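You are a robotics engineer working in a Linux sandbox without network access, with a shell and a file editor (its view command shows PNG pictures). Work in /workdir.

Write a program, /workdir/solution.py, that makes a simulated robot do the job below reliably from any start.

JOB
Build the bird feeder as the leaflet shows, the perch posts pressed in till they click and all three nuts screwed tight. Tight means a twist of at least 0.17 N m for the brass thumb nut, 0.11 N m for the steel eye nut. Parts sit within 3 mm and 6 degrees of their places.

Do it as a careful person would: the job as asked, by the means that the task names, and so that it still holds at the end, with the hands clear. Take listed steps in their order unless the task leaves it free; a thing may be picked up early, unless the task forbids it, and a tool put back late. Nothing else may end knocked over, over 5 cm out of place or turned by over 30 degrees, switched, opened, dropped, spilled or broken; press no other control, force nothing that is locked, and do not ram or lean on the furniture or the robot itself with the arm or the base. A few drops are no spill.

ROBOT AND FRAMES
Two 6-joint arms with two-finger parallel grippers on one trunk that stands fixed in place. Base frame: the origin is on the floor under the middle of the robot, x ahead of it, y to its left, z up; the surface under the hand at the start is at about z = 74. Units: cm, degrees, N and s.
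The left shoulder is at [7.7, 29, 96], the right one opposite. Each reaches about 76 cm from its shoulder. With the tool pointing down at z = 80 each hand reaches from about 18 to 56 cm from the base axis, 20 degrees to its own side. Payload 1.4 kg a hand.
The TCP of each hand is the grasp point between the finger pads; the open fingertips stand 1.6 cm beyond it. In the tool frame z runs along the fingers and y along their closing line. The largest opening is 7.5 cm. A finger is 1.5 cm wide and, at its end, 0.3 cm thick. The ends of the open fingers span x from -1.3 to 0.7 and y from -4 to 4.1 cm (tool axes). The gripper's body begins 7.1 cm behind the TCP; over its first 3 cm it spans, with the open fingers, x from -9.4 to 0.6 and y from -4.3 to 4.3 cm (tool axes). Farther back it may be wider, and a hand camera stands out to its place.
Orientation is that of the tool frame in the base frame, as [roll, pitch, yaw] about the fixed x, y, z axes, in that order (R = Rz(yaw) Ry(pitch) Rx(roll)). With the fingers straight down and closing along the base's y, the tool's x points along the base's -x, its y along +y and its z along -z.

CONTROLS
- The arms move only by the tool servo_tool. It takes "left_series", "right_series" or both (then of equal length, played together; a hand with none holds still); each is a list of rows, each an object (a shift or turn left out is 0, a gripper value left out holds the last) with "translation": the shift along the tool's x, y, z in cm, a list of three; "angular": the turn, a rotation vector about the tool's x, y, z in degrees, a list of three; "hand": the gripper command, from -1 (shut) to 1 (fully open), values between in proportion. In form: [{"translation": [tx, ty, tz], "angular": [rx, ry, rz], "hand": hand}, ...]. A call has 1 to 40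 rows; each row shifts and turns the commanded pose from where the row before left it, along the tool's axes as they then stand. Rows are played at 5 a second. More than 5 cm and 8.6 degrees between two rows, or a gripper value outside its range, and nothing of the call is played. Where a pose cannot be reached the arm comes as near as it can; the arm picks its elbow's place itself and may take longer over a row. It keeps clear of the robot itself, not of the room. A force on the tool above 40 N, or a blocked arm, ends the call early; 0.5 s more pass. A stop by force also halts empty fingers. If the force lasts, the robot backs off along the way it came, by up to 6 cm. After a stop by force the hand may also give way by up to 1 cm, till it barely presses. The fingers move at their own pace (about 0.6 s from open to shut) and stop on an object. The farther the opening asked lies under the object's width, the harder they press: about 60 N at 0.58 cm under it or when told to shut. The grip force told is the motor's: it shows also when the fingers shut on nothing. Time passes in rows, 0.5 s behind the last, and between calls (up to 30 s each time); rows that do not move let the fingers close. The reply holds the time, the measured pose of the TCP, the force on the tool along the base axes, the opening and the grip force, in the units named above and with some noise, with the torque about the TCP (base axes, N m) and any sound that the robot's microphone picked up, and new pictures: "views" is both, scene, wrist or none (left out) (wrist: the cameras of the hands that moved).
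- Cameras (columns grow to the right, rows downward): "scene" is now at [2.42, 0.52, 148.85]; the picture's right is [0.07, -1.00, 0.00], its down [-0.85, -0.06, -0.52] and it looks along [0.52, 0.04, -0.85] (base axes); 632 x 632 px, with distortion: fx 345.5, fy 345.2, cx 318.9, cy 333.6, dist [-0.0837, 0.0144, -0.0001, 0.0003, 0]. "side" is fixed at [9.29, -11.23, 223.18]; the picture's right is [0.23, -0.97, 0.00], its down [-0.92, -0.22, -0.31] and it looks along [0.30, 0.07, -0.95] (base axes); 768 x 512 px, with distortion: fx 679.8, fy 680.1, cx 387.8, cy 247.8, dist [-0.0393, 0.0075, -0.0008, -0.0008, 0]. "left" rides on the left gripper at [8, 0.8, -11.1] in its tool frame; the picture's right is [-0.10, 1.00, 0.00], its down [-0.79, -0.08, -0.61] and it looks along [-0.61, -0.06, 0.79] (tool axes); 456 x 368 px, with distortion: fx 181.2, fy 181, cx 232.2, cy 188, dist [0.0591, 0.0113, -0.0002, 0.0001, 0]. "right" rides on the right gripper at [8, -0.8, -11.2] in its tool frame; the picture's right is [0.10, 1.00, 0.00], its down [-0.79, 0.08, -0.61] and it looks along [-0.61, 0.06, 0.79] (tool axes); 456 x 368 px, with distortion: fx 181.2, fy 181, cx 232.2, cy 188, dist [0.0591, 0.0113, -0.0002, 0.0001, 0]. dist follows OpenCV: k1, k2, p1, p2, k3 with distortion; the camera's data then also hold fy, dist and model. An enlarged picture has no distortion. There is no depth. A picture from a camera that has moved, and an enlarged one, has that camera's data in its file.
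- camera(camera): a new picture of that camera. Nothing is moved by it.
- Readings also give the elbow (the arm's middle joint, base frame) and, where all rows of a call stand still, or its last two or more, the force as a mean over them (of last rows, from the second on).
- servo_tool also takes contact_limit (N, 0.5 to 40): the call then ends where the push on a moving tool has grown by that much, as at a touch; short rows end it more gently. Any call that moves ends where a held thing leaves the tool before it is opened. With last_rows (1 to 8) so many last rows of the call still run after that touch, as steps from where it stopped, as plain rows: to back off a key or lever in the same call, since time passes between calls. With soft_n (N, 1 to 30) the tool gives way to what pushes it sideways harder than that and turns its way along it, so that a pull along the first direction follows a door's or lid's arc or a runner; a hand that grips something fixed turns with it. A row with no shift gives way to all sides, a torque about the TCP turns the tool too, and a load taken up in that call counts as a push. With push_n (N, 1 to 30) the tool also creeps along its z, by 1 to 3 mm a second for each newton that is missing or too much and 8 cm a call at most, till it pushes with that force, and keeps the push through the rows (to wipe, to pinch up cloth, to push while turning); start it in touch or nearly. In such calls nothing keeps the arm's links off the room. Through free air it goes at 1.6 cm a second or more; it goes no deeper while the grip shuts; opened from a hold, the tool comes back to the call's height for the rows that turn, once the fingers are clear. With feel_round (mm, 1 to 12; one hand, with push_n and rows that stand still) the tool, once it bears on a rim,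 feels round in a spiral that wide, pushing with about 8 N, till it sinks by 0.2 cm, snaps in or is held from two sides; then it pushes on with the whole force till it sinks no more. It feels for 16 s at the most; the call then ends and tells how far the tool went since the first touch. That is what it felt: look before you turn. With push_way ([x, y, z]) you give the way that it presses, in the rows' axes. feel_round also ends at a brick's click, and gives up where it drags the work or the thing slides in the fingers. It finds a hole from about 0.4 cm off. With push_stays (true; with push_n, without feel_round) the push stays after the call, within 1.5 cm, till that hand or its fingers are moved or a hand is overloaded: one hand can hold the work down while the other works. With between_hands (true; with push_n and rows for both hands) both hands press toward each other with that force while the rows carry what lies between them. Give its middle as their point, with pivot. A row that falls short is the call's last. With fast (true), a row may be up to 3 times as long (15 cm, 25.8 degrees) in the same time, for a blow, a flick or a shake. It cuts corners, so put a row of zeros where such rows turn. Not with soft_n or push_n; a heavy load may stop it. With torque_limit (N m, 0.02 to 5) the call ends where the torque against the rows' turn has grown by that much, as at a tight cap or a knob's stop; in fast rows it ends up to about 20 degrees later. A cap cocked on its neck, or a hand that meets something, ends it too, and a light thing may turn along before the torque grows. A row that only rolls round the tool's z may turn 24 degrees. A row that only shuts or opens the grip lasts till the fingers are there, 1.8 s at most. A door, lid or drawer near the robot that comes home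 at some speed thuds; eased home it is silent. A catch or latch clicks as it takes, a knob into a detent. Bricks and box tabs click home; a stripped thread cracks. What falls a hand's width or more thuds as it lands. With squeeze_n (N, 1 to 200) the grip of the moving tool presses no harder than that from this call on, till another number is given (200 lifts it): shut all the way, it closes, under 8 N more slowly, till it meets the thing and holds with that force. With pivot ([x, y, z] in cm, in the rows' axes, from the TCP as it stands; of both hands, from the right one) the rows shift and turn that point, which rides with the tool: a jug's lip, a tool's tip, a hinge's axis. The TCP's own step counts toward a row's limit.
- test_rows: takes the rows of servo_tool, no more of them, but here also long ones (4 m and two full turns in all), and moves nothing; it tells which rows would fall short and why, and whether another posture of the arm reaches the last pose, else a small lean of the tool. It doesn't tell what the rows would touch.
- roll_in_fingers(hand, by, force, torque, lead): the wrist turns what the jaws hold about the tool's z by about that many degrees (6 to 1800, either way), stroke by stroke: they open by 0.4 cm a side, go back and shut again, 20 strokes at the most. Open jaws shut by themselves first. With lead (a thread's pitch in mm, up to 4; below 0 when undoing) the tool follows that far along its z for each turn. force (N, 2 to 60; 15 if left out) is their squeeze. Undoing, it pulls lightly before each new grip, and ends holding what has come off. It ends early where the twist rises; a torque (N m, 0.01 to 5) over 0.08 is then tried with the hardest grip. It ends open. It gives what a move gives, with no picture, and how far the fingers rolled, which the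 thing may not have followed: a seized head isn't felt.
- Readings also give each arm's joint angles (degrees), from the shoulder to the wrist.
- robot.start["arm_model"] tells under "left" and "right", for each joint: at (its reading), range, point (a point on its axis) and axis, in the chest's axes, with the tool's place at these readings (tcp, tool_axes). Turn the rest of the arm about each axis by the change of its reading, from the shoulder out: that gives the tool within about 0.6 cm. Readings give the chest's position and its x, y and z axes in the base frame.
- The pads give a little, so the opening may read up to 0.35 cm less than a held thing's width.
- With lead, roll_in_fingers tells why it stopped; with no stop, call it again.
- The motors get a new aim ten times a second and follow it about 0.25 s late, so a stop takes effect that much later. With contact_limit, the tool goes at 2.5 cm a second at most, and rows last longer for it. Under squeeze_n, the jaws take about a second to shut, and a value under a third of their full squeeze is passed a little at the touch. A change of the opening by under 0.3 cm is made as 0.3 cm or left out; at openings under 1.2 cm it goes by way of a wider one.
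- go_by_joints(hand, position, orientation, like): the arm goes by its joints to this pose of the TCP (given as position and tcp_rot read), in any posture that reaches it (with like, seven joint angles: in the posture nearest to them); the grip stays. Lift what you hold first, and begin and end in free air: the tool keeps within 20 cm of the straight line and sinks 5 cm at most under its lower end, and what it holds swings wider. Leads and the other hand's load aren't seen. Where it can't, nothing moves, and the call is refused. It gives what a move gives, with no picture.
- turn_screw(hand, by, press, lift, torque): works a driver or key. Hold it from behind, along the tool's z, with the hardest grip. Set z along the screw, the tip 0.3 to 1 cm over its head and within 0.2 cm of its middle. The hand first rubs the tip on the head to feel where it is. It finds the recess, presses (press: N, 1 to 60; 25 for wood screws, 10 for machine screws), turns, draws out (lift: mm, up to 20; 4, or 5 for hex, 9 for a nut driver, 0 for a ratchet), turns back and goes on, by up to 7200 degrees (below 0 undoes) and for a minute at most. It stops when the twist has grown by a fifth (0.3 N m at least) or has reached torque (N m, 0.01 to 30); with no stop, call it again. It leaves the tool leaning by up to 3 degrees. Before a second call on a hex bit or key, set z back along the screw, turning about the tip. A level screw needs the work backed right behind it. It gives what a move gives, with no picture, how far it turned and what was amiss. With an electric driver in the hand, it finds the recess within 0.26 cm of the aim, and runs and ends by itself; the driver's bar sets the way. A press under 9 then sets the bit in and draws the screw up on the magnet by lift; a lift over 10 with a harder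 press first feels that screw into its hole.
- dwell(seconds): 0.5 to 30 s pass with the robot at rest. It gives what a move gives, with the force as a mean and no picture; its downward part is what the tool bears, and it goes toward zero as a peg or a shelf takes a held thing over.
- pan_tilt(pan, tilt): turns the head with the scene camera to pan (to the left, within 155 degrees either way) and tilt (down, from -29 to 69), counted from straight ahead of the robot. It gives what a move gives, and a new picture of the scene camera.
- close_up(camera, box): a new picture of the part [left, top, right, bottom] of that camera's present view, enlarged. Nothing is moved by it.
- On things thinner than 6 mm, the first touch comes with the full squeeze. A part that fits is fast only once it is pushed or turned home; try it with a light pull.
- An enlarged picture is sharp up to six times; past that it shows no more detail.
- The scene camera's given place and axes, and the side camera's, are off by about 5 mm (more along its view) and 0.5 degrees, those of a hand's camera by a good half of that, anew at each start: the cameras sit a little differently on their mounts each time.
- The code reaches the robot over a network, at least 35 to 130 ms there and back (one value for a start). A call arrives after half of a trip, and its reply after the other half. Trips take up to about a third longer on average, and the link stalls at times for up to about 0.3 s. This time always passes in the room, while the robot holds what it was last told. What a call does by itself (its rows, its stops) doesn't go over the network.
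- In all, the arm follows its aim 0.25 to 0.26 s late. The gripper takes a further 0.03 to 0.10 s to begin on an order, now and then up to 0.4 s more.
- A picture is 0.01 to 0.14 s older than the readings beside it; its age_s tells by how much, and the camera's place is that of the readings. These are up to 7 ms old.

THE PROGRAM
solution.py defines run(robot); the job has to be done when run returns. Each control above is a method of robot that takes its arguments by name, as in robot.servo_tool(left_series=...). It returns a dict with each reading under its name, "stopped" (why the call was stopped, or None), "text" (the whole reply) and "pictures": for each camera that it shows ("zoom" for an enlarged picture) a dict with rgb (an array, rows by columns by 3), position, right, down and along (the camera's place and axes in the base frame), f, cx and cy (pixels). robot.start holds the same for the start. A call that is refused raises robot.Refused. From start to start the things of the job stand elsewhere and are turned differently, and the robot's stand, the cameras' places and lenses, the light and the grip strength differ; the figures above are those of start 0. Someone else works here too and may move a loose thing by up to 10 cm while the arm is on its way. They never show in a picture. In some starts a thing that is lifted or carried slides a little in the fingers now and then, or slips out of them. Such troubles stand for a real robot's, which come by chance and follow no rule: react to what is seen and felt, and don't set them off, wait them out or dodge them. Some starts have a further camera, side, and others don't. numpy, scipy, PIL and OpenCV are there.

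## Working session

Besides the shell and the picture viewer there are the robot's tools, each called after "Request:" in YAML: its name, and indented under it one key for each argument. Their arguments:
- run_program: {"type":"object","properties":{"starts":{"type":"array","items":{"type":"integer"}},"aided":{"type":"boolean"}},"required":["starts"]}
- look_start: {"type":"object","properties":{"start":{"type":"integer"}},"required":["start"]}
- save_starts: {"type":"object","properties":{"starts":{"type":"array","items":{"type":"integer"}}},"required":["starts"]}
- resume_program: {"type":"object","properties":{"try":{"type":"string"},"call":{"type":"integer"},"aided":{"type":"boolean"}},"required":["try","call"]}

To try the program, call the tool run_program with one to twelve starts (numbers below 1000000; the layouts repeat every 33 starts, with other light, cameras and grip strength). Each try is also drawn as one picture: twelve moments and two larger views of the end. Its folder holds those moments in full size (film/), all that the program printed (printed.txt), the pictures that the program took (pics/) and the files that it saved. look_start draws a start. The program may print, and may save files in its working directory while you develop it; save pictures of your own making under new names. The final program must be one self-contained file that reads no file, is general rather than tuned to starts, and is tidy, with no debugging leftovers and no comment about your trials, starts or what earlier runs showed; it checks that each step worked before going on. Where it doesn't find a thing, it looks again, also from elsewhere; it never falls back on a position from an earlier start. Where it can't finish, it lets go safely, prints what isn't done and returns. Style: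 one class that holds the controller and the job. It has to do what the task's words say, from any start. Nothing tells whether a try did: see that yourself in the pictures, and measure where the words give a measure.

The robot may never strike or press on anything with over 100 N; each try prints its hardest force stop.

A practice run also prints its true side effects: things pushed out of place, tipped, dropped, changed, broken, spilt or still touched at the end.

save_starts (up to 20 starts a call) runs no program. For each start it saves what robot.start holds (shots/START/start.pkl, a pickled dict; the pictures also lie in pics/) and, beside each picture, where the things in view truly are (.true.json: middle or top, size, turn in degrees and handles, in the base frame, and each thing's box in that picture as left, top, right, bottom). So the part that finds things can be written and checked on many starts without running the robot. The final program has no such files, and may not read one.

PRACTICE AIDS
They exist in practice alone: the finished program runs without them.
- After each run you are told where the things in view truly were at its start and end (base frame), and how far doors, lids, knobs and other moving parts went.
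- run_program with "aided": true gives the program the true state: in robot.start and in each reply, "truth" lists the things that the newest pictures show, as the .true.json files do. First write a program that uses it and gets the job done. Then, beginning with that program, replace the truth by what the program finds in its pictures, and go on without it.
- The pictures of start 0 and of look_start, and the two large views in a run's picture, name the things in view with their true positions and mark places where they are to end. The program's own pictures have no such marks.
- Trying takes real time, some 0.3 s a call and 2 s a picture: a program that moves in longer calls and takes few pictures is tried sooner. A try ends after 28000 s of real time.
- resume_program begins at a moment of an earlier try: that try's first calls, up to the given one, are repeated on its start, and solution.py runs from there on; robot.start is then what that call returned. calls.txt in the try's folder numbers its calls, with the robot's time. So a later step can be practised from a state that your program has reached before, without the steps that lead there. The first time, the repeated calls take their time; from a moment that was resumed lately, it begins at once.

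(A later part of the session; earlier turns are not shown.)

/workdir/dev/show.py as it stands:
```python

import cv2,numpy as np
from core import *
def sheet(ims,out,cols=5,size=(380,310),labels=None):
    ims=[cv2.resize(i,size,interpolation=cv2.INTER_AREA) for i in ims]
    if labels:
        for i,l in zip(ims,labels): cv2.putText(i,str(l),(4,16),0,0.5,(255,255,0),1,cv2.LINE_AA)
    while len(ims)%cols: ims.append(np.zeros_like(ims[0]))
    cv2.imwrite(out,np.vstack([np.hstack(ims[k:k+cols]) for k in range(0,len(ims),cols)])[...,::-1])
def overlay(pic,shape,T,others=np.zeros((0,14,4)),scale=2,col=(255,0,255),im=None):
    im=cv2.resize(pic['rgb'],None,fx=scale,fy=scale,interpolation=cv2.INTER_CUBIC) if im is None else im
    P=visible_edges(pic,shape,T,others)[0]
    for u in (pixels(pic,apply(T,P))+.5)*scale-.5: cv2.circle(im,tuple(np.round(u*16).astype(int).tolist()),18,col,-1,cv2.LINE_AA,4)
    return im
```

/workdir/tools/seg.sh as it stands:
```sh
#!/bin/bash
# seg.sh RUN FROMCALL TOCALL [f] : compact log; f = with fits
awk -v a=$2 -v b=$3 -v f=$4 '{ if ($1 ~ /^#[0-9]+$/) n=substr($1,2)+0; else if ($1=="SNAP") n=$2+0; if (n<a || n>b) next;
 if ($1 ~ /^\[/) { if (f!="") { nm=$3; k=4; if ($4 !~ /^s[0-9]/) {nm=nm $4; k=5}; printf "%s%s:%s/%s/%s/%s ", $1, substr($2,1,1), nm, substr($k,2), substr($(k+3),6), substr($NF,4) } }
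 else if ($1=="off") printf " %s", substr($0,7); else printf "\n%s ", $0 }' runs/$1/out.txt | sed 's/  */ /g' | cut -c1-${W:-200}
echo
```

```bash
cd /workdir && cat src/00_head.py | sed -n 95,192p; cat src/45_choose.py
```

```text
    """Covariance, in its own axes, of a thing at T that may slide and turn on a level surface."""
    A = adjoint(frame(T[:3, :3].T, middle))
    return A @ spread((place, place, height), (lean, lean, yaw)) @ A.T


def heading(v):
    return np.arctan2(v[1], v[0]) / DEG


def tilt(T):
    return np.arccos(np.clip(T[2, 2], -1, 1)) / DEG


def straight(A, B, length=4.0, angle=7.0):
    """Poses on the straight way from A (left out) to B."""
    far, turned = apart(A, B)
    n = max(1, int(np.ceil(max(far / length, turned / angle))))
    d = delta(A, B)
    return [A @ step(d * k / n) for k in range(1, n + 1)]


def nearest_on(line, T):
    """The pose on a line of poses that is nearest to T."""
    dense = [line[0]] + [P for A, B in zip(line, line[1:]) for P in straight(A, B, 0.02, 0.3)]
    return min(dense, key=lambda P: np.linalg.norm(P[:3, 3] - T[:3, 3]) + np.linalg.norm(P[:3, :3] - T[:3, :3]))


def rows(start, way):
    """The servo's rows that lead through some poses."""
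    steps = [delta(A, B) for A, B in zip([start] + list(way), way)]
    return [dict(translation=d[:3].tolist(), angular=(d[3:] / DEG).tolist()) for d in steps]


# ---------------------------------------------------------------- the arm

def links(hand, q):
    """Frames of an arm's six links and of its tool, for one set of joint angles or many."""
    q, s = np.asarray(q, float), SIDE[hand]
    F = [shift(6, 30 * s, 96) @ turn(2, -s * q[..., 0])]
    F.append(F[-1] @ shift(2, 0, 0) @ turn(1, q[..., 1]))
    F.append(F[-1] @ shift(0, 0, 26.4) @ turn(1, q[..., 2]))
    F.append(F[-1] @ shift(-6, 0, 24.5) @ turn(1, q[..., 3]))
    F.append(F[-1] @ shift(0, 0, 7.4) @ turn(0, s * (90 - q[..., 4])))
    F.append(F[-1] @ turn(2, -s * q[..., 5]))
    F.append(F[-1] @ shift(4.39, 0, 16.63))
    return F


def joint_angles(hand, T):
    """Joint angles for one tool pose or many; nan beyond the arm's length."""
    s = SIDE[hand]
    wrist = (T @ [-4.39, 0, -16.63, 1])[..., :3] - [6, 30 * s, 96]
    swing = np.arctan2(wrist[..., 1], wrist[..., 0])
    local = turn(2, -swing / DEG) @ T
    pitch = (np.arctan2(local[..., 0, 2], local[..., 2, 2]) + 1) % (2 * np.pi) - 1
    side = np.arcsin(np.clip(-local[..., 1, 2], -1, 1))
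    out = np.hypot(wrist[..., 0], wrist[..., 1]) - 2 - 7.4 * np.sin(pitch)
    high = wrist[..., 2] - 7.4 * np.cos(pitch)
    upper, fore = 26.4, np.hypot(24.5, 6)
    cosine = (out ** 2 + high ** 2 - upper ** 2 - fore ** 2) / (2 * upper * fore)
    bend = np.arccos(np.where(np.abs(cosine) <= 1, cosine, np.nan))
    shoulder = np.arctan2(out, high) - np.arctan2(fore * np.sin(bend), upper + fore * np.cos(bend))
    elbow = bend + np.arctan2(6, 24.5)
    rest = turn(0, -side / DEG) @ turn(1, -pitch / DEG) @ local
    roll = np.arctan2(rest[..., 1, 0], rest[..., 0, 0])
    return np.stack([-s * swing, shoulder, elbow, pitch - shoulder - elbow,
                     np.pi / 2 - s * side, -s * roll], -1) / DEG


def joint_room(q):
    """Degrees left to the nearest joint stop or to the stretched elbow; negative beyond them."""
    low = np.maximum(JOINT_LOW, [-148, -88, 22, -88, 15, -118])
    high = np.minimum(JOINT_HIGH, [173, 118, 165, 88, 165, 118])
    return np.nan_to_num(np.minimum(q - low, high - q).min(-1), nan=-99)


def wrist_reach(q):
    """How far the wrist lies out from the shoulder's upright axis."""
    upper, fore, hand = (np.cumsum(q[..., 1:4], -1) * DEG).T
    return 2 + 26.4 * np.sin(upper) + 24.5 * np.sin(fore) - 6 * np.cos(fore) + 7.4 * np.sin(hand)


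def joint_twists(hand, F):
    """What one degree of each joint does, as columns of six-vectors in the base frame."""
    s = SIDE[hand]
    axes = [-s * F[0][:3, 2], F[1][:3, 1], F[2][:3, 1], F[3][:3, 1], -s * F[4][:3, 0], -s * F[5][:3, 2]]
    return np.array([np.r_[np.cross(f[:3, 3], a), a] for f, a in zip(F, axes)]).T * DEG


def joint_loads(hand, F):
    """Torque of the arm's own weight on each joint, N m."""
    twists, load = joint_twists(hand, F) / DEG, np.zeros(6)
    for link, middle, mass in ((1, (0, 0, 13), 1.3), (2, (-4, 0, 12), 0.9), (3, (0, 0, 5), 0.45),
                               (4, (0, 0, 2), 0.4), (5, (0, 0, 6), 0.7)):
        weight = -0.0981 * mass * UP
        load[:link + 1] += (np.r_[weight, np.cross(apply(F[link], middle), weight)] @ twists)[:link + 1]
    return load


    # ------------------------------------------------------------ choosing hand, grip and place

    def reach_cost(self, hand, T, lifts, least):
        """How awkward many tool poses are, with the same ones raised; infinite if the joints have less room than `least`."""
        room = np.min([joint_room(self.angles_for(hand, raised(T, z))) for z in lifts], 0)
        return np.where(room > least, np.maximum(14 - room, 0) ** 2 / 60 + 1.6 * (1 + T[..., 2, 2]), np.inf)

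    def crowding_cost(self, hand, T, widths, obstacles, lifts):
        """How tight it is at many tool poses and above them; infinite where the arm has no room."""
        cost = np.zeros(len(T))
        for z in lifts:
            i = np.flatnonzero(cost < np.inf)
            if len(i):
                fingers, body = self.clearances(hand, raised(T[i], z), widths[i], obstacles)
                tight = np.maximum(1.6 - body, 0) ** 2 + 4 * np.maximum(0.13 - fingers, 0)
                cost[i] = np.where((fingers > 0.04) & (body > 0.35), np.maximum(cost[i], tight), np.inf)
        return cost

    def stances(self, hand, T, widths, obstacles, lifts, extra=0.0, room=3):
        """Tool poses to choose from, a row for each grasp.  Their crowding is worked out only when needed."""
        return dict(hand=hand, poses=T, widths=np.broadcast_to(widths, T.shape[:2]), obstacles=obstacles, lifts=lifts,
                    cost=self.reach_cost(hand, T, (0, lifts[-1]), room) + extra, checked=np.zeros(T.shape[:2], bool))

    def cheapest(self, costs, stages, limit=np.inf):
        """The least cost, under a limit, of a grasp with one of its stances at each stage; gives it with
        the grasp's row and the stances' columns, or None."""
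        while len(costs):
            total = costs + sum(stage['cost'].min(1) for stage in stages)
            best = np.argsort(total)[:min(60, np.count_nonzero(total < limit))]
            if not len(best):
                break
            columns = [stage['cost'][best].argmin(1) for stage in stages]
            for stage, column in zip(stages, columns):
                fresh = ~stage['checked'][best, column]
                if fresh[0]:
                    i = best[fresh], column[fresh]
                    stage['cost'][i] += self.crowding_cost(stage['hand'], stage['poses'][i], stage['widths'][i],
                                                           stage['obstacles'], stage['lifts'])
                    stage['checked'][i] = True
                    break
            else:
                return total[best[0]], best[0], [column[0] for column in columns]
        return None

    def free_places(self, name):
        """The places on the floor that a part of this kind may still go to."""
        taken = [self.seat[n] for n in self.seat if kind(n) == kind(name)]
        return [T for T in PLACES[kind(name)].poses if all(apart(T, other)[0] > 1 for other in taken)]

    def fitting_goal(self, name):
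        """The poses in which a part may be put into the feeder."""
        _, keep_above, rises, _ = PLACES[kind(name)]
        tips = [shift(0, 0, 0.17) @ turn(0, a) for a in (5, -5)] if name == 'wedge' else [np.eye(4)]
        turns = alike('thumb' if kind(name) in NUTS else name)
        poses = np.concatenate([self.pose('floor') @ T @ tip @ turns for T in self.free_places(name) for tip in tips])
        return dict(fits=True, poses=poses, plane=(UP, keep_above), extra=0.0,
                    lifts=(0, 1.5, max(4, rises[0] / 2), max(4, rises[0] + 1.5)))

    def leaving(self, name, hand, G, widths, goal, lenient=False):
        """The stances in which a hand may let go of a part at a goal."""
        T = goal['poses'][None] @ G[:, None]
        extra = goal['extra'] + (6 if goal['fits'] else 1) * np.maximum(T[..., 2, :3] @ SIGHT + 0.68, 0)
        if goal['fits'] and kind(name) in NUTS:    # the first stroke has to be made with the same grip
            stroke = 15 * run_lengths((joint_room(self.angles_for(hand, T)) > 4).reshape(len(G), -1, 24)).reshape(extra.shape)
            lean = np.arccos(np.clip(-T[..., 2, 2], -1, 1)) / DEG
            fine = (stroke > 100) & (lean < 32) if lenient else (stroke > 120) & (lean < 27)
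            extra += np.where(fine, 0.01 * np.maximum(210 - stroke, 0) + 0.04 * lean, np.inf)
        return self.stances(hand, T, np.maximum(widths + 0.45, 1.25)[:, None], self.obstacles([name]), goal['lifts'], extra, 0.5 if lenient else 3)

    def placing_costs(self, name):
        """For each hand, the least cost of putting a part into the feeder, however it has to lie for that."""
        goal = self.fitting_goal(name)
        G, widths, costs = grasps(name, [goal['plane']] + [ground_under(rests(name)[0], 0)] * (kind(name) not in ('eye', 'post')))
        return {hand: (self.cheapest(costs, [self.leaving(name, hand, G, widths, goal)]) or [np.inf])[0] for hand in SIDE}

    def best_move(self, name, source, goal, slant=False, limit=np.inf):
        """The best way to take a part from a pose to a goal, or None.  The goal keeps what holds for all
        sources of one attitude."""
        attitude = tuple(np.round(source[2, :3], 1))
        if attitude not in goal:
            G, widths, costs = grasps(name, [ground_under(source), goal['plane']])
            costs = costs + 0.5 * self.setbacks * self.rng.random(len(G))
            goal[attitude] = G, widths, costs, [self.leaving(name, hand, G, widths, goal) for hand in SIDE if len(G)]
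        G, widths, costs, ends = goal[attitude]
        best = None
        for end in ends:
            usable = np.flatnonzero(costs + end['cost'].min(1) < limit)
            if not len(usable):
                continue
            T, openings, extra = self.approaches(name, source, G[usable], widths[usable], slant)
            start = self.stances(end['hand'], T, openings, end['obstacles'] + self.solids_at(name, source), (0, 1.5, 4), extra)
            some = some_rows(end, usable)
            found = self.cheapest(costs[usable], [start, some], limit)
            end['cost'][usable], end['checked'][usable] = some['cost'], some['checked']
            if found:
                limit, g, (s, t) = found
                best = dict(name=name, hand=end['hand'], cost=limit, grasp=G[usable[g]], width=widths[usable[g]], goal=goal,
                            reach=inv(source) @ T[g, s], opening=openings[g, s], target=goal['poses'][t])
        return best

    def best_hold(self, name, choices, obstacles, slant=False, way=None, hands=SIDE):
        """The best of some grasps (poses, widths, costs) to take hold of a thing where it is, and perhaps
        to drag it some way; or None."""
        G, widths, costs = choices
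        source, best = self.pose(name), None
        T, openings, extra = self.approaches(name, source, G, widths, slant)
        costs, each = (costs[:, None] + extra).ravel() + 0.5 * self.setbacks * self.rng.random(extra.size), T.shape[1]
        T, openings = T.reshape(-1, 1, 4, 4), openings.reshape(-1, 1)
        for hand in hands if len(G) else ():
            stages = [self.stances(hand, T, openings, obstacles, (0, 1.5, 4))]
            if way is not None:
                stages.append(self.stances(hand, shift(*way) @ T, openings, self.obstacles(self.group(name)), (0, 4)))
            found = self.cheapest(costs, stages, best['cost'] if best else np.inf)
            if found:
                cost, k, _ = found
                best = dict(name=name, hand=hand, cost=cost, grasp=G[k // each], width=widths[k // each],
                            reach=inv(source) @ T[k, 0], opening=openings[k, 0])
        return best

    def best_relay(self, name, giver, grasp, width):
        """The best way to pass a part, which one hand has at some grasp, to the other hand, so that it can be put
        into the feeder; or None."""
        hand, goal, obstacles = OTHER[giver], self.fitting_goal(name), self.obstacles([name])
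        G, widths, costs = map(np.concatenate, zip(*[grasps(name, [goal['plane']], pads) for pads in (PAD, PAD[2:], PAD[5:])]))
        aloft = shift(0, 0, 200)
        for opening, back in itertools.product((width, width + 0.8), (0, 3)):
            fingers, body = gripper_gaps(hand, aloft @ G @ shift(0, 0, -back), widths + 1.1, gripper_obstacles(giver, aloft @ grasp, opening))
            costs = np.where((body > 1.5) & (fingers > 0.3), costs + 2 * np.maximum(0.6 - fingers, 0), np.inf)
        for g in np.flatnonzero(costs < np.inf):
            view = inv(G[g] @ shift(0, 0, -1) @ self.value[hand + ' eye'])
            unseen = hidden(apply(view, self.shape(name)['points']), moved_solids(view @ grasp, gripper_solids(width))).mean()
            costs[g] += 3 * unseen if unseen < 0.5 else np.inf
        end = self.leaving(name, hand, G, widths, goal)
        usable = [g for g in np.argsort(costs + end['cost'].min(1))[:30] if costs[g] + end['cost'][g].min() < np.inf]
        if not usable:
            return None
        T, extra = self.meetings(giver, name, grasp, width, obstacles)
        start = self.stances(hand, (T @ inv(grasp))[None] @ G[usable, None], widths[usable, None] + 1.1, obstacles, (0, 4), extra)
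        for _ in range(40):
            found = self.cheapest(costs[usable], [start, some_rows(end, usable)])
            if not found:
                break
            cost, g, (m, _) = found
            other = arm_obstacles(giver, self.links_at(giver, T[m]), width) + self.solids_at(name, T[m] @ inv(grasp))
            fingers, body = self.clearances(hand, np.array([raised(start['poses'][g, m], z) for z in (0, 1.5, 4)]), widths[usable[g]] + 1.1, other)
            if fingers.min() > 0.25 and body.min() > 1.4:
                return dict(name=name, hand=hand, cost=cost, grasp=G[usable[g]], width=widths[usable[g]], goal=goal,
                            reach=G[usable[g]], opening=min(widths[usable[g]] + 1.1, 7.5), meeting=T[m])
            start['cost'][:, m] = np.inf
        return None

    def meetings(self, hand, name, grasp, width, obstacles):
        """Tool poses in which a hand may hold out a part, with their costs; low ones are better."""
        T = np.tile(np.eye(4), (12000, 1, 1))
        T[:, :3, :3] = Rotation.from_quat(self.rng.normal(size=(len(T), 4))).as_matrix()
        T[:, :3, 3] = self.rng.triangular((24, -25, 78), (32, 0, 78), (50, 25, 104), (len(T), 3))
        T = T[joint_room(self.angles_for(hand, T @ shift(0, 0, -4))) > 3]
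        room = joint_room(self.angles_for(hand, T))
        T, room = T[room > 8][:1000], room[room > 8][:1000]
        gap = np.minimum(*self.clearances(hand, T, width, obstacles, apply(inv(grasp), self.shape(name)['corners'])))
        return T, np.where(gap > 2.5, 0.2 * (T[:, 2, 3] - 78) + 0.12 * np.maximum(31 - T[:, 0, 3], 0) + np.maximum(20 - room, 0) ** 2 / 150, np.inf)

    def relayed_move(self, name, giver):
        """The best way for a hand to take up a part that has to be turned over by passing it to the other hand; or None."""
        G, widths, costs = grasps(name, [ground_under(self.pose(name))])
        for slant in (False,) * 5 + (True,) * 2:
            hold = self.best_hold(name, (G, widths, costs), self.obstacles(), slant, hands=[giver])
            onward = hold and self.best_relay(name, giver, hold['grasp'], hold['width'])
            if onward:
                return dict(hold, cost=hold['cost'] + 0.3 * onward['cost'], goal=onward['goal'], relayed=True)
            if hold:
                costs = np.where([self.differ(g, hold['grasp']) for g in G], costs, np.inf)
        return None

    def group(self, name):
        """A thing with all that it stands in and all that stands in that."""
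        root = self.parent[name] or name
        return [n for n in self.things if root in (n, self.parent[n])]

    def approaches(self, name, source, G, widths, slant):
        """Tool poses that lead to some grasps of a thing, square to them or, with `slant`, also askew."""
        skews, tips = [0], [0]
        if slant and (self.parent[name] or name in STANDS.values() or name == 'floor'):
            tips = [0, 3, -3, 6, -6]
        elif slant:
            skews, tips = [0] if kind(name) in NUTS else [0, 15, -15, 30, -30, 45, -45], [0, 8, -8, 15, -15, 24, -24]
        top = apply(source, self.shape(name)['corners'])[:, 2].max()
        return slanted(source @ G, widths, top - 0.5 * (kind(name) in ('post', 'eye')) - 0.2, skews, tips)

    def footprint(self, name, T):
        return cv2.convexHull(apply(T, self.shape(name)['corners'])[:, :2].astype(np.float32))

    def room_map(self, skip, lanes=(), blind=True):
        """For each square centimetre (x, y + 100), how far it lies from things, lanes, the head's
        blind spots and the table's rim."""
        free = np.zeros((120, 200), np.uint8)
        cv2.fillConvexPoly(free, np.round(self.table[..., ::-1] + [100, 0]).astype(np.int32), 1)
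        free = cv2.dilate(free, np.ones((3, 3), np.uint8))
        points, unseen = self.table_points()
        x, y = points[unseen & blind, :2].astype(int).T
        free[x, y + 100] = 0
        for outline in [self.footprint(n, self.pose(n)) for n in self.things if n not in skip] + list(lanes):
            cv2.fillConvexPoly(free, np.round(outline[..., ::-1] + [100, 0]).astype(np.int32), 0)
        return cv2.distanceTransform(free, cv2.DIST_L2, 5) - 0.5

    def room_at(self, room, name, T):
        x, y = np.round(apply(T, self.shape(name)['edges'][::3, :3])[:, :2] + [0, 100]).astype(int).T
        return room[np.clip(x, 0, 119), np.clip(y, 0, 199)].min()

    def free_spots(self, room, name, count):
        """Well spread places on the table with room round them, those within easy reach first."""
        grid = np.array(list(itertools.product(range(25, 70), range(-48, 49))))
        spare = room[grid[:, 0], grid[:, 1] + 100] - min(self.shape(name)['size'][:2]) / 2
        far = np.hypot(grid[:, 0] - 6, np.abs(grid[:, 1]) - 30)
        spots = []
        for k in np.argsort(0.05 * np.linalg.norm(grid - [30, 0], axis=1) + 0.3 * np.maximum(far - 46, 0) - np.minimum(spare, 4)):
            if spare[k] > 1 and len(spots) < count and all(np.linalg.norm(grid[k] - p) > 7 for p in spots):
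                spots.append(grid[k])
        return spots

    def table_goal(self, name, rest, onward=None, hands=SIDE, lanes=()):
        """Free poses on the table for a part, each with the cost of taking it on to a further goal.  Where that
        cannot be done, those within easy reach of one of some hands are the better."""
        room, poses, extra = self.room_map([name], lanes), [], []
        standing = tilt(rest) < 5
        for (x, y), yaw in itertools.product(self.free_spots(room, name, 14), range(0, self.shape(name)['headings'] if standing else 360, 20)):
            T = shift(x, y, TABLE) @ turn(2, yaw) @ rest
            spare = self.room_at(room, name, T)
            if spare > 1:
                move = onward and self.best_move(name, T, onward, limit=min(extra, default=5) + 3)
                poses += list(T @ alike(name)) if standing else [T]
                far = min(np.hypot(x - 6, y - 30 * SIDE[hand]) for hand in hands)
                cost = move['cost'] if move else DEAD_END + 0.3 * max(far - 42, 0) + 0.3 * max(3 - spare, 0) + 0.3 * self.rng.random()
                extra += [cost] * (len(poses) - len(extra))
        return self.resting_goal(poses or [shift(999, 0, TABLE) @ rest], extra or [DEAD_END])

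    def resting_goal(self, poses, extra):
        return dict(fits=False, poses=np.array(poses), extra=np.array(extra), lifts=(0, 1.5, 4), plane=ground_under(poses[0]))

    def move_to(self, name, goal, limit=np.inf):
        """The best way to take a part from where it is to a goal, askew only if that helps much."""
        move = self.best_move(name, self.pose(name), goal, False, limit)
        if not move or (goal['fits'] and move['cost'] > 4):
            move = self.best_move(name, self.pose(name), goal, True, move['cost'] if move else limit) or move
        return move

    def plan(self, name):
        """The best next move for a part: into the feeder, or to a place from where that can be done."""
        fitting = self.fitting_goal(name)
        move = self.move_to(name, fitting, DEAD_END)
        if (move and move['cost'] < 5) or kind(name) == 'pane' or not self.can_take(name):
            return move
        costs = self.placing_costs(name)
        hands = [hand for hand in sorted(SIDE, key=costs.get) if costs[hand] < min(costs.values()) + 3] or list(SIDE)
        if tilt(self.pose(name)) > 20 and kind(name) != 'post':
            hands = [OTHER[hand] for hand in hands]
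            for relayed in filter(None, (self.relayed_move(name, hand) for hand in hands)):
                if relayed['cost'] < (move['cost'] if move else DEAD_END):
                    return relayed
        for goal in self.stopovers(name, fitting, hands):
            move = self.move_to(name, goal, move['cost'] - 1.5 if move else np.inf) or move
            if move:
                break
        return move

    def stopovers(self, name, fitting, hands):
        """Goals on the table from which a part may get on into the feeder, the most promising first."""
        first, *others = self.ways_to_rest(name)
        laid = self.table_goal(name, first, fitting, hands)
        if kind(name) == 'post' and (laid['extra'].min() > 6 or tilt(self.pose(name)) < 20):
            stood = self.table_goal(name, rests(name)[1], fitting, hands)
            yield stood
            laid = self.table_goal(name, first, stood, hands)
        yield laid
        for rest in others:
            yield self.table_goal(name, rest, fitting, hands)

    def ways_to_rest(self, name):
        """The poses in which a part may be put on the table: as it was laid out, else those nearest to its present attitude."""
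        first, *others = rests(name)
        return [first] + sorted(others, key=lambda T: -T[2, 2] * self.pose(name)[2, 2] - np.abs(T[2, :2] * self.pose(name)[2, :2]).sum())[:2]

    def can_take(self, name, skip=(), more=()):
        """The best hold on a part where it lies, with some things left out and some obstacles added."""
        choices = grasps(name, [ground_under(self.pose(name))])
        return self.best_hold(name, choices, self.obstacles(skip) + list(more), True)
```

```bash
cd /workdir && grep -A3 -E "^(887|888) " runs/033_start14/moves.txt | cut -c1-420; grep -A3 -E "^(1001|1290) " runs/033_start11/moves.txt | cut -c1-420;  grep -A3 -E "^(731|732) " runs/033_start4/moves.txt | cut -c1-420; grep -n JOINT_ src/00_head.py | head -3; tools/seg.sh 033_start4 700 735 | cut -c1-300
```

```text
887 1018.4 (2.6) servo_tool {'fast': True} rows[10] r p[41.04, -4.51, 93.03] F[-2.2, -2.2, -0.9] M[0.01, -0.03, -0.01] w3.35 f0.1
888 1019.8 (2.0) servo_tool {} rows[4] r p[40.89, -4.58, 96.47] F[-2.0, -1.9, -0.9] M[-0.02, -0.02, 0.0] w3.35 f0.1
    right hand out of reach, approached as far as the arm can: row 4 (row 4: joint 4 at its end (1 is at the shoulder); short by 0.5 cm and 0.0 degrees)
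889 1020.8 (0.7) servo_tool {} rows[1] r p[40.85, -4.63, 96.78] F[-2.4, -2.3, -0.7] M[0.03, 0.01, 0.03] w3.35 f0.1
    right hand out of reach, approached as far as the arm can: row 1 (row 1: joint 4 at its end (1 is at the shoulder); short by 0.7 cm and 0.0 degrees)
1001 1132.3 (1.0) servo_tool {} rows[4] r p[39.91, -7.3, 96.24] F[-0.9, -0.5, -1.3] M[0.0, 0.0, 0.02] w3.34 f0.0
    right hand out of reach, approached as far as the arm can: row 4 (row 4: joint 4 at its end (1 is at the shoulder); short by 0.7 cm and 0.0 degrees)
1002 1133.3 (0.7) servo_tool {} rows[2] r p[39.81, -7.3, 96.5] F[1.7, 0.7, 0.8] M[0.01, 0.04, 0.01] w3.34 f0.1
    right hand out of reach, approached as far as the arm can: row 2 (row 2: joint 4 at its end (1 is at the shoulder); short by 0.7 cm and 0.0 degrees)
--
1290 1534.2 (1.0) servo_tool {} rows[4] l p[40.09, 0.67, 98.28] F[-2.1, 2.1, -1.3] M[0.02, -0.04, -0.03] w4.29 f0.0
    left hand out of reach, approached as far as the arm can: row 4 (row 4: joint 4 at its end (1 is at the shoulder); short by 0.5 cm and 0.0 degrees)
1291 1535.0 (0.6) servo_tool {} rows[1] l p[40.06, 0.75, 98.5] F[-0.4, 0.6, -1.1] M[-0.02, -0.02, 0.02] w4.29 f0.0
1292 1535.7 (0.7) go_by_joints {'hand': 'left', 'position': [40.06, 0.75, 98.5], 'like': [39.7, 42.3, 0.0, 44.2, 88.0, 101.8, 72.3], 'orientation': [-178.2, 12.900000000000011, -146.60000000000002]} rows[0] l p[40.05, 0.73, 98.47] F[0.9, 0.0, 1.2] M[-0.02, -0.01, 0.0] w4.29 f0.0
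732 871.0 (1.2) servo_tool {} rows[1] r p[44.65, 6.63, 95.09] F[-3.4, -2.6, -2.7] M[0.36, -0.48, 0.05] w0.22 f52.7
    right hand out of reach, approached as far as the arm can: row 1 (row 1: joint 4 at its end (1 is at the shoulder); short by 0.7 cm and 3.0 degrees)
733 872.0 (1.3) go_by_joints {'hand': 'right', 'position': [44.65, 6.63, 95.09], 'like': [42.4, 58.3, 0.0, 24.1, 77.9, 76.0, -45.5], 'orientation': [-175.0, 23.40000000000001, -88.59999999999998]} rows[0] r p[45.15, 6.97, 95.27] F[-2.5, -1.6, -1.5] M[0.05, -0.07, 0.01] w0.22 f52.5
734 880.8 (11.2) servo_tool {} rows[40] r p[-5.65, -50.15, 90.65] F[-1.3, -2.9, 12.3] M[0.62, -0.35, 0.0] w0.22 f53.0
22:JOINT_LOW = np.array([-148.0, -88, 2, -88, 2, -118])
23:JOINT_HIGH = np.array([173.0, 118, 175, 88, 178, 118])
166:    low = np.maximum(JOINT_LOW, [-148, -88, 22, -88, 15, -118])

#700 840s left at [True] True 
SNAP 700 ('install', ('pane',)) t=840 wall 1235 cpu 91 {'servo_tool': 768, 'pan_tilt': 2, 'close_up': 359, 'go_by_joints': 0} 
#700 840s MOVE pane 2 right fit cost 0.9 w0.3 tilt 20 slant 0 to [44.26 4.88 78.04] grasp at [ 0.16 -0. 6.95] 
#710 850s before closing [ 0.04 0.03 0.03 -0.01 -0. 0. ] [-2.8, -0.7, -0.2] 
#711 851s closed 0.22 0.3 
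#713 853s in hand [-0.03 -0. 0.01 -0.23 0.28 0.44] 
#714 853s carry pane 2 zmax 95 off [ 0.47 -0.52 9.15 0.47 -0.54 8.85] off [-2.28 1.2 7.42 -2.24 0.97 8.37]
#726 868s probed 0.11 [4.9, 2.5, 9.3] [-0.37, -0.16, 0.17] 
#732 871s SETBACK out of reach [('install', 2837), ('carry_out', 2261), ('deliver', 2268), ('fit_in', 2415), ('lead_in', 2369), ('home_in', 2113), ('insist', 2071)] 
SNAP 732 setback t=871 wall 1289 cpu 94 {'servo_tool': 800, 'pan_tilt': 2, 'close_up': 378, 'go_by_joints': 0} 
#733 872s carry pane 2 zmax 96 
missing [] 
```

```bash
cd /workdir && awk '/MOVE pane 2/{f=1} f' runs/033_start4/out.txt | head -70 | cut -c1-200; cat tools/pics.py; sed -n '/^714 /,/^732 /p' runs/033_start4/moves.txt | cut -c1-200
```

```text
#700 840s MOVE pane 2 right fit cost 0.9 w0.3 tilt 20 slant 0 to [44.26  4.88 78.04] grasp at [ 0.16 -0.    6.95]
   [520] right ALL s0.60 n562 part0.00 moved0.15 odd4
   [521] right floor s0.70 n192 part0.30 moved0.06 odd1
   [522] right pane 2 s0.56 n110 part0.97 moved0.19 odd3
   [523] scene pane 2 s0.59 n150 part0.69 moved0.24 odd9
   [524] right pane 2 s0.87 n134 part0.98 moved0.16 odd2
   [525] right pane 2 s0.64 n134 part0.92 moved0.16 odd5
#710 850s before closing [ 0.04  0.03  0.03 -0.01 -0.    0.  ] [-2.8, -0.7, -0.2]
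#711 851s closed 0.22 0.3
   [526] right pane 2 s0.65 n92 part0.63 moved0.06 odd1
#713 853s in hand [-0.03 -0.    0.01 -0.23  0.28  0.44]
   [527] scene floor s0.87 n234 part0.38 moved0.01 odd0
#714 853s carry pane 2 zmax 95
   [528] scene floor s0.87 n234 part0.38 moved0.01 odd0
   [529] right ALL s0.58 n643 part0.00 moved0.94 odd17
   [530] right floor s0.67 n20 part0.04 moved0.35 odd7
   [531] right end 1 s0.69 n131 part0.45 moved0.20 odd3
   [532] right end 2 s0.74 n33 part0.19 moved0.13 odd3
   [533] right pane 2 s0.61 n92 part0.63 moved0.17 odd11
   [534] scene floor s0.91 n40 part0.06 moved0.01 odd1
   [535] scene end 1 s0.70 n197 part0.59 moved0.05 odd3
   [536] scene end 2 s0.68 n155 part0.64 moved0.02 odd2
   [537] scene pane 2 s0.68 n120 part0.63 moved0.32 odd7
   [538] right floor s0.94 n22 part0.04 moved0.12 odd4
   [539] right end 1 s0.68 n104 part0.36 moved0.14 odd6
   [540] right end 2 s0.73 n17 part0.11 moved0.09 odd4
   [541] right pane 2 s0.55 n92 part0.63 moved0.08 odd4
   [542] right floor s0.00 n6 part0.00 moved0.00 odd0
   [543] right end 1 s0.56 n36 part0.12 moved0.05 odd3
   [544] right end 2 s0.00 n0 part0.00 moved0.00 odd0
   [545] right pane 2 s0.63 n26 part0.18 moved0.04 odd1
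      off [ 0.47 -0.52  9.15  0.47 -0.54  8.85]
      off [-2.28  1.2   7.42 -2.24  0.97  8.37]
#726 868s probed 0.11 [4.9, 2.5, 9.3] [-0.37, -0.16, 0.17]
   [546] scene floor s0.85 n234 part0.38 moved0.02 odd0
   [547] scene floor s0.92 n26 part0.04 moved0.02 odd1
   [548] scene end 1 s0.67 n204 part0.61 moved0.05 odd10
   [549] scene end 2 s0.65 n156 part0.64 moved0.08 odd7
   [550] scene pane 2 s0.66 n130 part0.68 moved0.50 odd22
   [551] right floor s0.62 n62 part0.11 moved0.45 odd14
   [552] right end 1 s0.67 n112 part0.38 moved0.12 odd4
   [553] right end 2 s0.66 n53 part0.28 moved0.13 odd7
   [554] right pane 2 s0.52 n92 part0.63 moved0.01 odd6
   [555] right floor s0.79 n9 part0.02 moved0.02 odd0
   [556] right end 1 s0.58 n45 part0.15 moved0.03 odd6
   [557] right end 2 s0.00 n0 part0.00 moved0.00 odd0
   [558] right pane 2 s0.65 n26 part0.18 moved0.02 odd2
#732 871s SETBACK out of reach [('install', 2837), ('carry_out', 2261), ('deliver', 2268), ('fit_in', 2415), ('lead_in', 2369), ('home_in', 2113), ('insist', 2071)]
SNAP 732 setback t=871 wall 1289 cpu 94 {'servo_tool': 800, 'pan_tilt': 2, 'close_up': 378, 'go_by_joints': 0}
#733 872s carry pane 2 zmax 96
   [559] scene floor s0.86 n234 part0.38 moved0.04 odd0
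   [560] scene roof s0.80 n423 part1.00 moved0.03 odd0
   [561] scene end 1 s0.65 n241 part0.73 moved0.02 odd1
   [562] scene rack s0.68 n521 part1.00 moved0.06 odd5
   [563] scene end 2 s0.67 n188 part0.77 moved0.04 odd2
   [564] scene pane 1 s0.82 n126 part0.66 moved0.10 odd16
   [565] scene rail 1 s0.90 n237 part0.87 moved0.07 odd1
   [566] scene rail 2 s0.76 n191 part0.70 moved0.07 odd1
   [567] scene holder s0.89 n261 part1.00 moved0.02 odd0
   [568] scene wedge s0.00 n0 part0.00 moved0.00 odd0
   [569] scene cup 1 s0.92 n77 part0.62 moved0.08 odd1
   [570] scene cup 2 s0.89 n102 part0.84 moved0.09 odd1
   [571] scene post 1 s0.00 n0 part0.00 moved0.00 odd0
   [572] scene post 2 s0.67 n50 part0.39 moved0.04 odd1
   [573] scene post 3 s0.67 n58 part0.45 moved0.02 odd1
   [574] scene post 4 s0.76 n52 part0.41 moved0.03 odd1
   [575] scene thumb 1 s0.87 n89 part1.00 moved0.02 odd0
   [576] scene thumb 2 s0.84 n96 part1.00 moved0.04 odd1
   [577] scene pan 1 s0.74 n138 part0.46 moved0.06 odd1
   [578] scene pan 2 s0.75 n30 part0.10 moved0.07 odd1
#!/usr/bin/env python3
"""pics.py [RUN] k1 k2 ... | a-b  -> tmp/a.jpg of the fit overlays"""
import sys,glob,os,cv2; sys.path.insert(0,'/workdir/dev')
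from show import sheet
a=sys.argv[1:]; d=sorted(glob.glob('/workdir/runs/*_start*'))[-1]
if '_' in a[0]: d='/workdir/runs/'+a.pop(0)
fs=sorted(glob.glob(d+'/f0*.jpg')+glob.glob(d+'/f1*.jpg')+glob.glob(d+'/f2*.jpg')); out=[]
for x in a:
    lo,hi=(map(int,x.split('-')) if '-' in x else (int(x),int(x)))
    out+=[f for f in fs if lo<=int(f[-8:-4])<=hi] or [f for f in fs if int(f[-8:-4])<=lo][-1:]
n=len(out); cols=1 if n==1 else 2 if n<=4 else 3 if n<=9 else 4 if n<=16 else 5
w={1:800,2:600,3:450,4:360,5:300}[cols]
if os.path.exists('/workdir/tmp/a.jpg'): os.remove('/workdir/tmp/a.jpg')
sheet([cv2.imread(f)[...,::-1] for f in out],'/workdir/tmp/a.jpg',cols,(w,int(w*.8)),[f[-8:-4] for f in out])
```

```bash
cd /workdir && grep -E "^(71[4-9]|72[0-9]|73[0-2]) " -A1 runs/033_start4/moves.txt | cut -c1-260; tools/pics.py 033_start4 529-558
```

```text
715 857.5 (5.0) servo_tool {} rows[17] r p[44.05, 6.66, 95.76] F[-3.1, -2.6, -0.6] M[0.04, -0.03, 0.0] w0.22 f53.2
719 859.2 (1.2) servo_tool {} rows[1] r p[44.66, 7.34, 95.27] F[-1.6, -2.1, -0.8] M[0.13, -0.13, 0.03] w0.22 f53.2
723 861.0 (1.3) servo_tool {} rows[1] r p[44.94, 7.31, 95.31] F[-2.2, -1.1, -1.4] M[0.25, -0.26, 0.0] w0.22 f53.5
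724 861.8 (1.1) servo_tool {} rows[1] r p[45.34, 7.54, 94.41] F[-12.8, -9.9, -8.9] M[0.41, -0.48, -0.02] w0.22 f53.0
725 862.8 (1.2) servo_tool {} rows[1] r p[44.19, 6.5, 95.1] F[1.0, 1.7, -2.2] M[0.37, -0.43, 0.0] w0.22 f52.7
726 867.9 (10.1) servo_tool {} rows[22] r p[42.84, 4.39, 93.73] F[4.9, 2.5, 9.3] M[-0.37, -0.16, 0.17] w0.22 f53.1
727 869.1 (2.7) servo_tool {} rows[3] r p[44.63, 6.5, 95.08] F[-3.5, -4.0, -2.4] M[0.46, -0.44, 0.03] w0.22 f53.2
732 871.0 (1.2) servo_tool {} rows[1] r p[44.65, 6.63, 95.09] F[-3.4, -2.6, -2.7] M[0.36, -0.48, 0.05] w0.22 f52.7
    right hand out of reach, approached as far as the arm can: row 1 (row 1: joint 4 at its end (1 is at the shoulder); short by 0.7 cm and 3.0 degrees)
```

View /workdir/tmp/a.jpg

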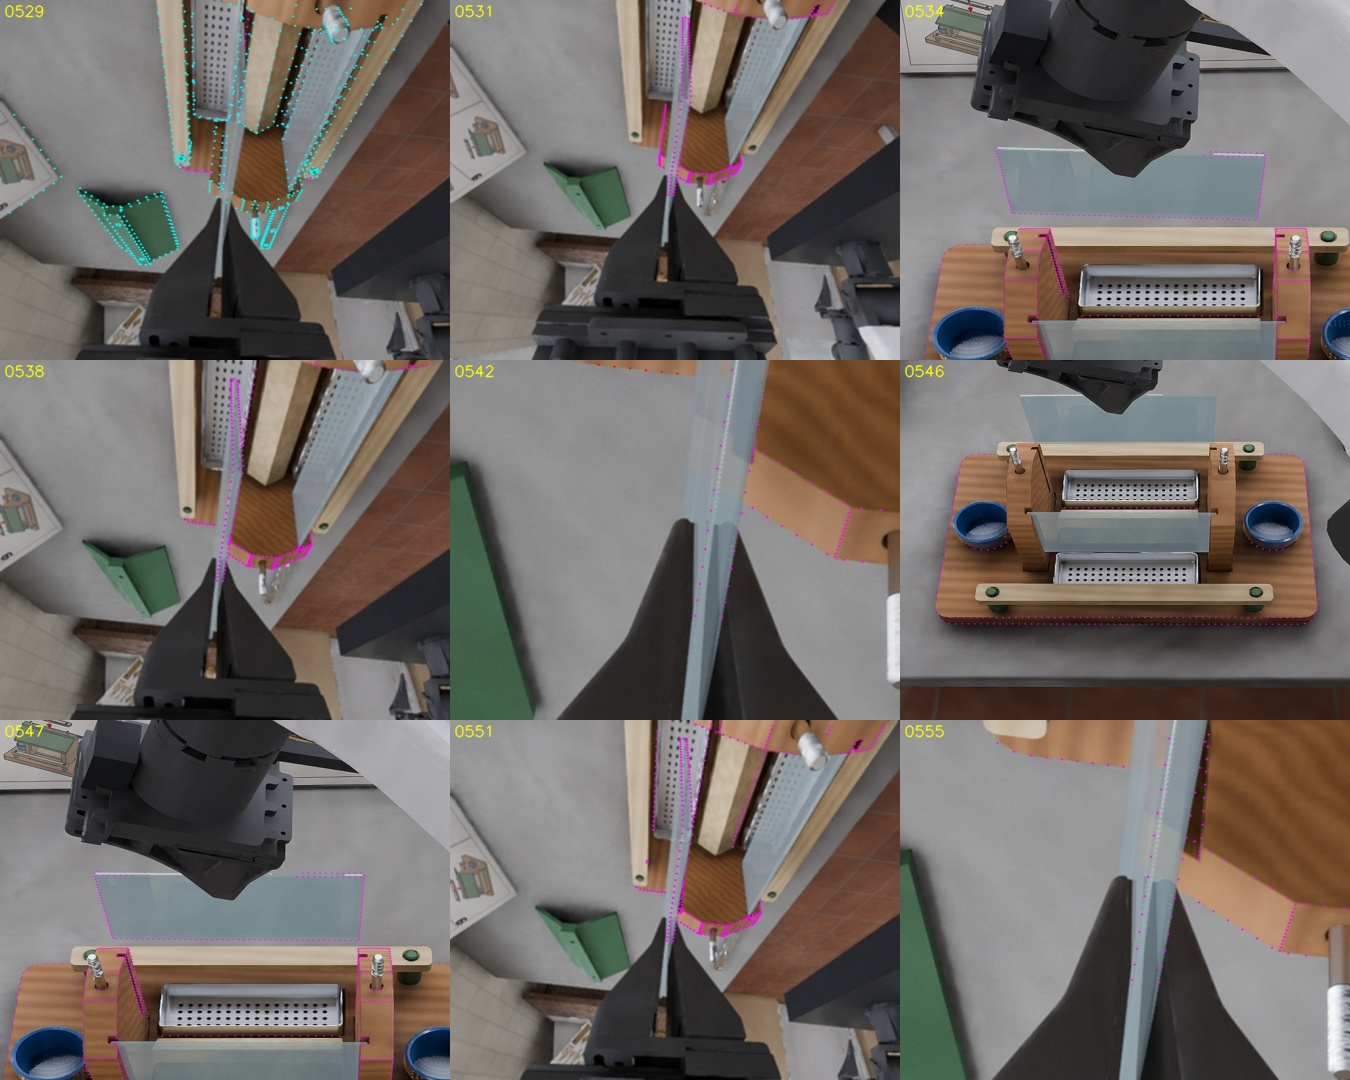

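```bash
cd /workdir && cat tmp/ld.py; cat src/27_grips.py; grep -n "def raised" -A8 src/15_gripper.py; grep -n "def angles_for" -B12 -A16 src/30_class.py
```

```text
import sys,pickle,time; sys.path.insert(0,'/workdir/dev')
from rig import *
class NoRobot:
    n=0;t=0
def ld(f):
    b=Dev.__new__(Dev); b.__dict__.update(pickle.load(open('/workdir/runs/'+f,'rb'))); b.robot=NoRobot(); return b


# ---------------------------------------------------------------- grips and places

def along(offsets, z, width, penalty):
    return [((u * s, 0, z), Y, width, penalty * u) for u in offsets for s in ((1, -1) if u else (1,))]


# Where each kind may be pinched: point, closing axis, width, and how much worse that is than the best.
GRIPS = dict(pan=along((0, 2, 3.5, 4.7), 1.45, 3.96, 0.1) + [((u, 0, 1.3), X, 0.15, 1.6) for u in (5.63, -5.63)]
             + [((0, v, 1.3), Y, 0.15, 2.0) for v in (1.91, -1.91)],
             wedge=along((0, 2, 3.5, 4.7), 1.35, 3.94, 0.12),
             post=[((0, 0, z), X, 1.59, 0) for z in (1.75, 2.1)] + [((0, 0, 2.03), UP, 4.05, 0.6)],
             rail=along((0, 2.5, 5), 0.6, 1.8, 0.15), cup=[((0, 0, 2.35), X, 4.82, 0)],
             roof=along((0, 2, 4.5), 5.15, 2.4, 0.5), bar=along((0, 2.5, 4.5), 0.5, 1.98, 0.15),
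             end=[((0, 0, 11.3), X, 1.79, 0)] + [((0, y, 10), X, 1.79, 0.2) for y in (2.6, -2.6)],
             pane=along((0, 2.5, 4.5), 6.8, 0.3, 0.12), thumb=[((0, 0, 0.95), X, 2.46, 0)],
             eye=[((0, 0, 3.2), Y, 0.66, 0), ((0, 0, 0.55), X, 2.0, 0), ((0, 0, 2.15), UP, 4.3, 2)]
             + [((0, 0, 2.69), turn(1, a)[:3, 0], 3.22, 1.5) for a in (0, 20, -20, 40, -40)],
             holder=along((0, 2, 4), 0.8, 3.4, 0.1), rack=[((u, 0, 1.3), X, 0.86, 0) for u in (12.03, -12.03)],
             floor=[((0, v, 1.35), Y, 2.48, 0) for v in (8.26, -8.26)] + [((u, 0, 1.35), X, 1.05, 0) for u in (14.48, -14.48)])
HOLLOW = dict(floor=0.97, rack=0.6)    # how high the bottoms of their recesses are
# For turning a nut: the fingers' opening, the height of their pinch, and the twist (N m) to end with.
WRENCH = dict(thumb=(3.3, 1.1, 0.26), eye=(4.3, 2.8, 0.19))
PITCH = 0.1

# Points of the pads (x, z) that may take the pinch, the best first, each with its cost.
PAD = np.array([(-0.1, 0.2), (-0.1, 0.5), (-0.1, 0.8), (0.2, 0.8), (-0.5, 0.8), (-0.1, 1.05), (0.2, 1.05), (-0.45, 1.05),
                (-0.1, 1.25), (0.25, 1.25), (-0.45, 1.25), (0.35, 1.38)])
PAD = np.c_[PAD, 0.8 * PAD[:, 1] + 0.5 * np.abs(PAD[:, 0] + 0.1) + 3 * np.maximum(PAD[:, 1] - 1.1, 0)]


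def fitting(poses, keep_above, rises, x=0.0, y=0.0):
    return Fitting(poses, keep_above, rises, np.unique([(x, y, 0), (-x, -y, 0)], axis=0))


# For each kind, in the leaflet's order: its places on the floor, the height on the part that fingers must stay above there,
# the heights above the place at which it meets a hole, rod or groove, and its points that meet them.
Fitting = collections.namedtuple('Fitting', 'poses keep_above rises feet')
PLACES = dict(wedge=fitting([shift(0, 0, 0.97)], 0.8, [0.73], 5.7),
              pan=fitting([shift(0, v, 0.97) for v in (4.9, -4.9)], 0.8, [0.73], 5.7),
              post=fitting([shift(u, v, 0.97) for u in (10, -10) for v in (8.2, -8.2)], 0.78, [0.73]),
              rail=fitting([shift(0, v, 3.74) for v in (8.2, -8.2)], 0, [1.28], 10),
              cup=fitting([shift(u, 0, 0.97) for u in (11.8, -11.8)], 0.8, [0.73]),
              end=fitting([turn(2, a) @ shift(-7.4, 0, 0.97) for a in (0, 180)], 1.4, [15.93, 0.73], 0, 4.4),
              pane=fitting([shift(0, v, 3.97) for v in (3.39, -3.39)], 1.4, [8.0], 6.9),
              roof=fitting([shift(0, 0, 9.77)], 4.45, [3.43], 7.4), bar=fitting([shift(0, 0, 15.27)], 0, [1.63], 7.4),
              thumb=fitting([shift(u, 0, 16.06) for u in (7.4, -7.4)], 0.3, [0.84]), eye=fitting([shift(0, 0, 16.06)], 0, [0.8]))


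def alike(name):
    """The turns that leave a thing looking the same."""
    return turn(2, np.arange(0, 360, 15 if kind(name) in ROUND else SHAPES[kind(name)]['headings']))


def grasps(name, planes, pads=PAD):
    """Tool poses in a part's frame, each as deep as some planes (normal, height) under the fingers allow;
    with their widths and costs."""
    found = []
    for point, y, width, cost in GRIPS[kind(name)]:
        z = unit(np.cross(y, Y if abs(y[1]) < 0.5 else X))
        sides = alike(name) if kind(name) in ROUND and not y[2] else turn(2, [0, 180])[:2 - bool(y[2])]
        G = shift(*point) @ sides @ frame(np.c_[np.cross(y, z), y, z], np.zeros(3))
        G = (np.concatenate([G, G @ turn(2, 180)]) if y[2] else G)[:, None] @ turn(1, np.arange(0, 360, 5))
        G = G.reshape(-1, 1, 4, 4) @ np.array([shift(-x, 0, -z) for x, z, _ in pads])
        fine = np.ones(G.shape[:2], bool)
        for normal, height in planes:
            lean = np.abs(G[..., :3, 1] @ normal)
            lowest = (carried(G.reshape(-1, 4, 4), FINGER_CORNERS * [1, 0, 1]) @ normal).min(1).reshape(fine.shape)
            lowest -= np.where(lean > 0.45, lean * (width / 2 + 0.85), 0)
            fine &= (lowest > height + 0.13) & (G[..., :3, 2] @ normal < -0.4) & ((lean < 0.2) | ((lean > 0.45) & (name == 'wedge')))
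        costs = np.where(fine, cost + pads[:, 2], np.inf)
        found += [(g[c.argmin()], width, c.min()) for g, c in zip(G, costs) if c.min() < np.inf]
    return [np.array(column) for column in zip(*found)] or [np.zeros((0, 4, 4)), np.zeros(0), np.zeros(0)]


def slanted(T, widths, pinch_height, skews, tips):
    """Tool poses turned about the vertical and tipped sideways against their grasps, which a light part
    follows as the fingers shut; with the openings that they need and their costs."""
    skew, tip = (a.ravel() for a in np.meshgrid(skews, tips))
    facing = turn(2, heading(T[:, :3, 1].T) - 90)
    facing[:, :3, 3] = carried(T, np.array([[0, 0, 1.0]]))[:, 0]
    S = facing[:, None] @ turn(2, skew) @ turn(0, tip) @ (inv(facing) @ T)[:, None]
    a, b = np.abs(skew) * DEG, np.abs(tip) * DEG
    openings = np.minimum(widths[:, None] / np.cos(a) / np.cos(b) + 2.0 * np.tan(a) + 1.1, 7.5)
    lowest = (S[..., 2, :3] @ (FINGER_CORNERS * [1, 0, 1]).T).min(-1) + S[..., 2, 3]
    rise = np.maximum(TABLE + 0.12 - lowest + np.abs(S[..., 2, 1]) * (openings / 2 + 0.3), 0) * (b > 0)
    S[..., 2, 3] += rise
    catches = ((b == 0) | (lowest + rise < pinch_height - 0.15)) & ((a == 0) | (widths[:, None] < 4))
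    return S, openings, np.where(catches, 3.5 * a + 8 * b + (a + b > 0), np.inf)


def some_rows(stances, chosen):
    return dict(stances, **{key: stances[key][chosen] for key in ('poses', 'widths', 'cost', 'checked')})


def run_lengths(fine):
    """For each entry along the last axis, how many entries in a row are true from it backward, round the end."""
    return np.cumprod([np.roll(fine, k, -1) for k in range(fine.shape[-1])], 0).sum(0)


def ground_under(T, height=TABLE):
    """A level plane of the room as (normal, height) in the frame of a thing at T."""
    return T[2, :3], height - T[2, 3]
104:def raised(T, height):
105-    """Tool poses lifted straight up or, if the fingers' plane leans much, as steeply as that plane allows."""
106-    y, T = T[..., :3, 1], T.copy()
107-    T[..., :3, 3] += height * unit(UP - y * y[..., 2:] * (np.abs(y[..., 2:]) > 0.45) - 0.001 * T[..., :3, 2])
108-    return T
109-
110-
111-def gaps(P, radii, obstacles):
112-    """For each row of ball centres, the least gap (up to 3 cm) to the table and to some obstacles."""
84-
85-    def pose(self, name):
86-        """The true pose of a thing, camera or hand in the room."""
87-        if name is None:
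88-            return np.eye(4)
89-        if name in SIDE:
90-            return self.true_tool(name, self.angles[name])
91-        return self.pose(self.parent[name]) @ self.value[name]
92-
93-    def true_tool(self, hand, q):
94-        return self.value[hand + ' base'] @ links(hand, q + self.joint_errors(hand, q))[-1] @ self.value[hand + ' local']
95-
96:    def angles_for(self, hand, T):
97-        """The joint readings at which the tool truly is at T (one pose, or many with the present sag)."""
98-        q = joint_angles(hand, inv(self.value[hand + ' base']) @ T @ inv(self.value[hand + ' local']))
99-        rough = q - self.joint_errors(hand, self.angles[hand])
100-        return q - self.joint_errors(hand, rough) if q.ndim == 1 else rough
101-
102-    def twists(self, name):
103-        A = np.zeros((6, len(self.cov)))
104-        while name is not None and name not in SIDE:
105-            A[:, self.index[name]] = adjoint(self.pose(name))
106-            name = self.parent[name]
107-        if name is not None:
108-            q, base = self.angles[name], adjoint(self.value[name + ' base'])
109-            J = base @ joint_twists(name, links(name, q + self.joint_errors(name, q)))
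110-            A[:, self.index[name + ' base']] = base
111-            A[:, self.index[name + ' joints']] = np.c_[J, J * joint_loads(name, links(name, q))]
112-            A[:, self.index[name + ' local']] = adjoint(self.pose(name))
```

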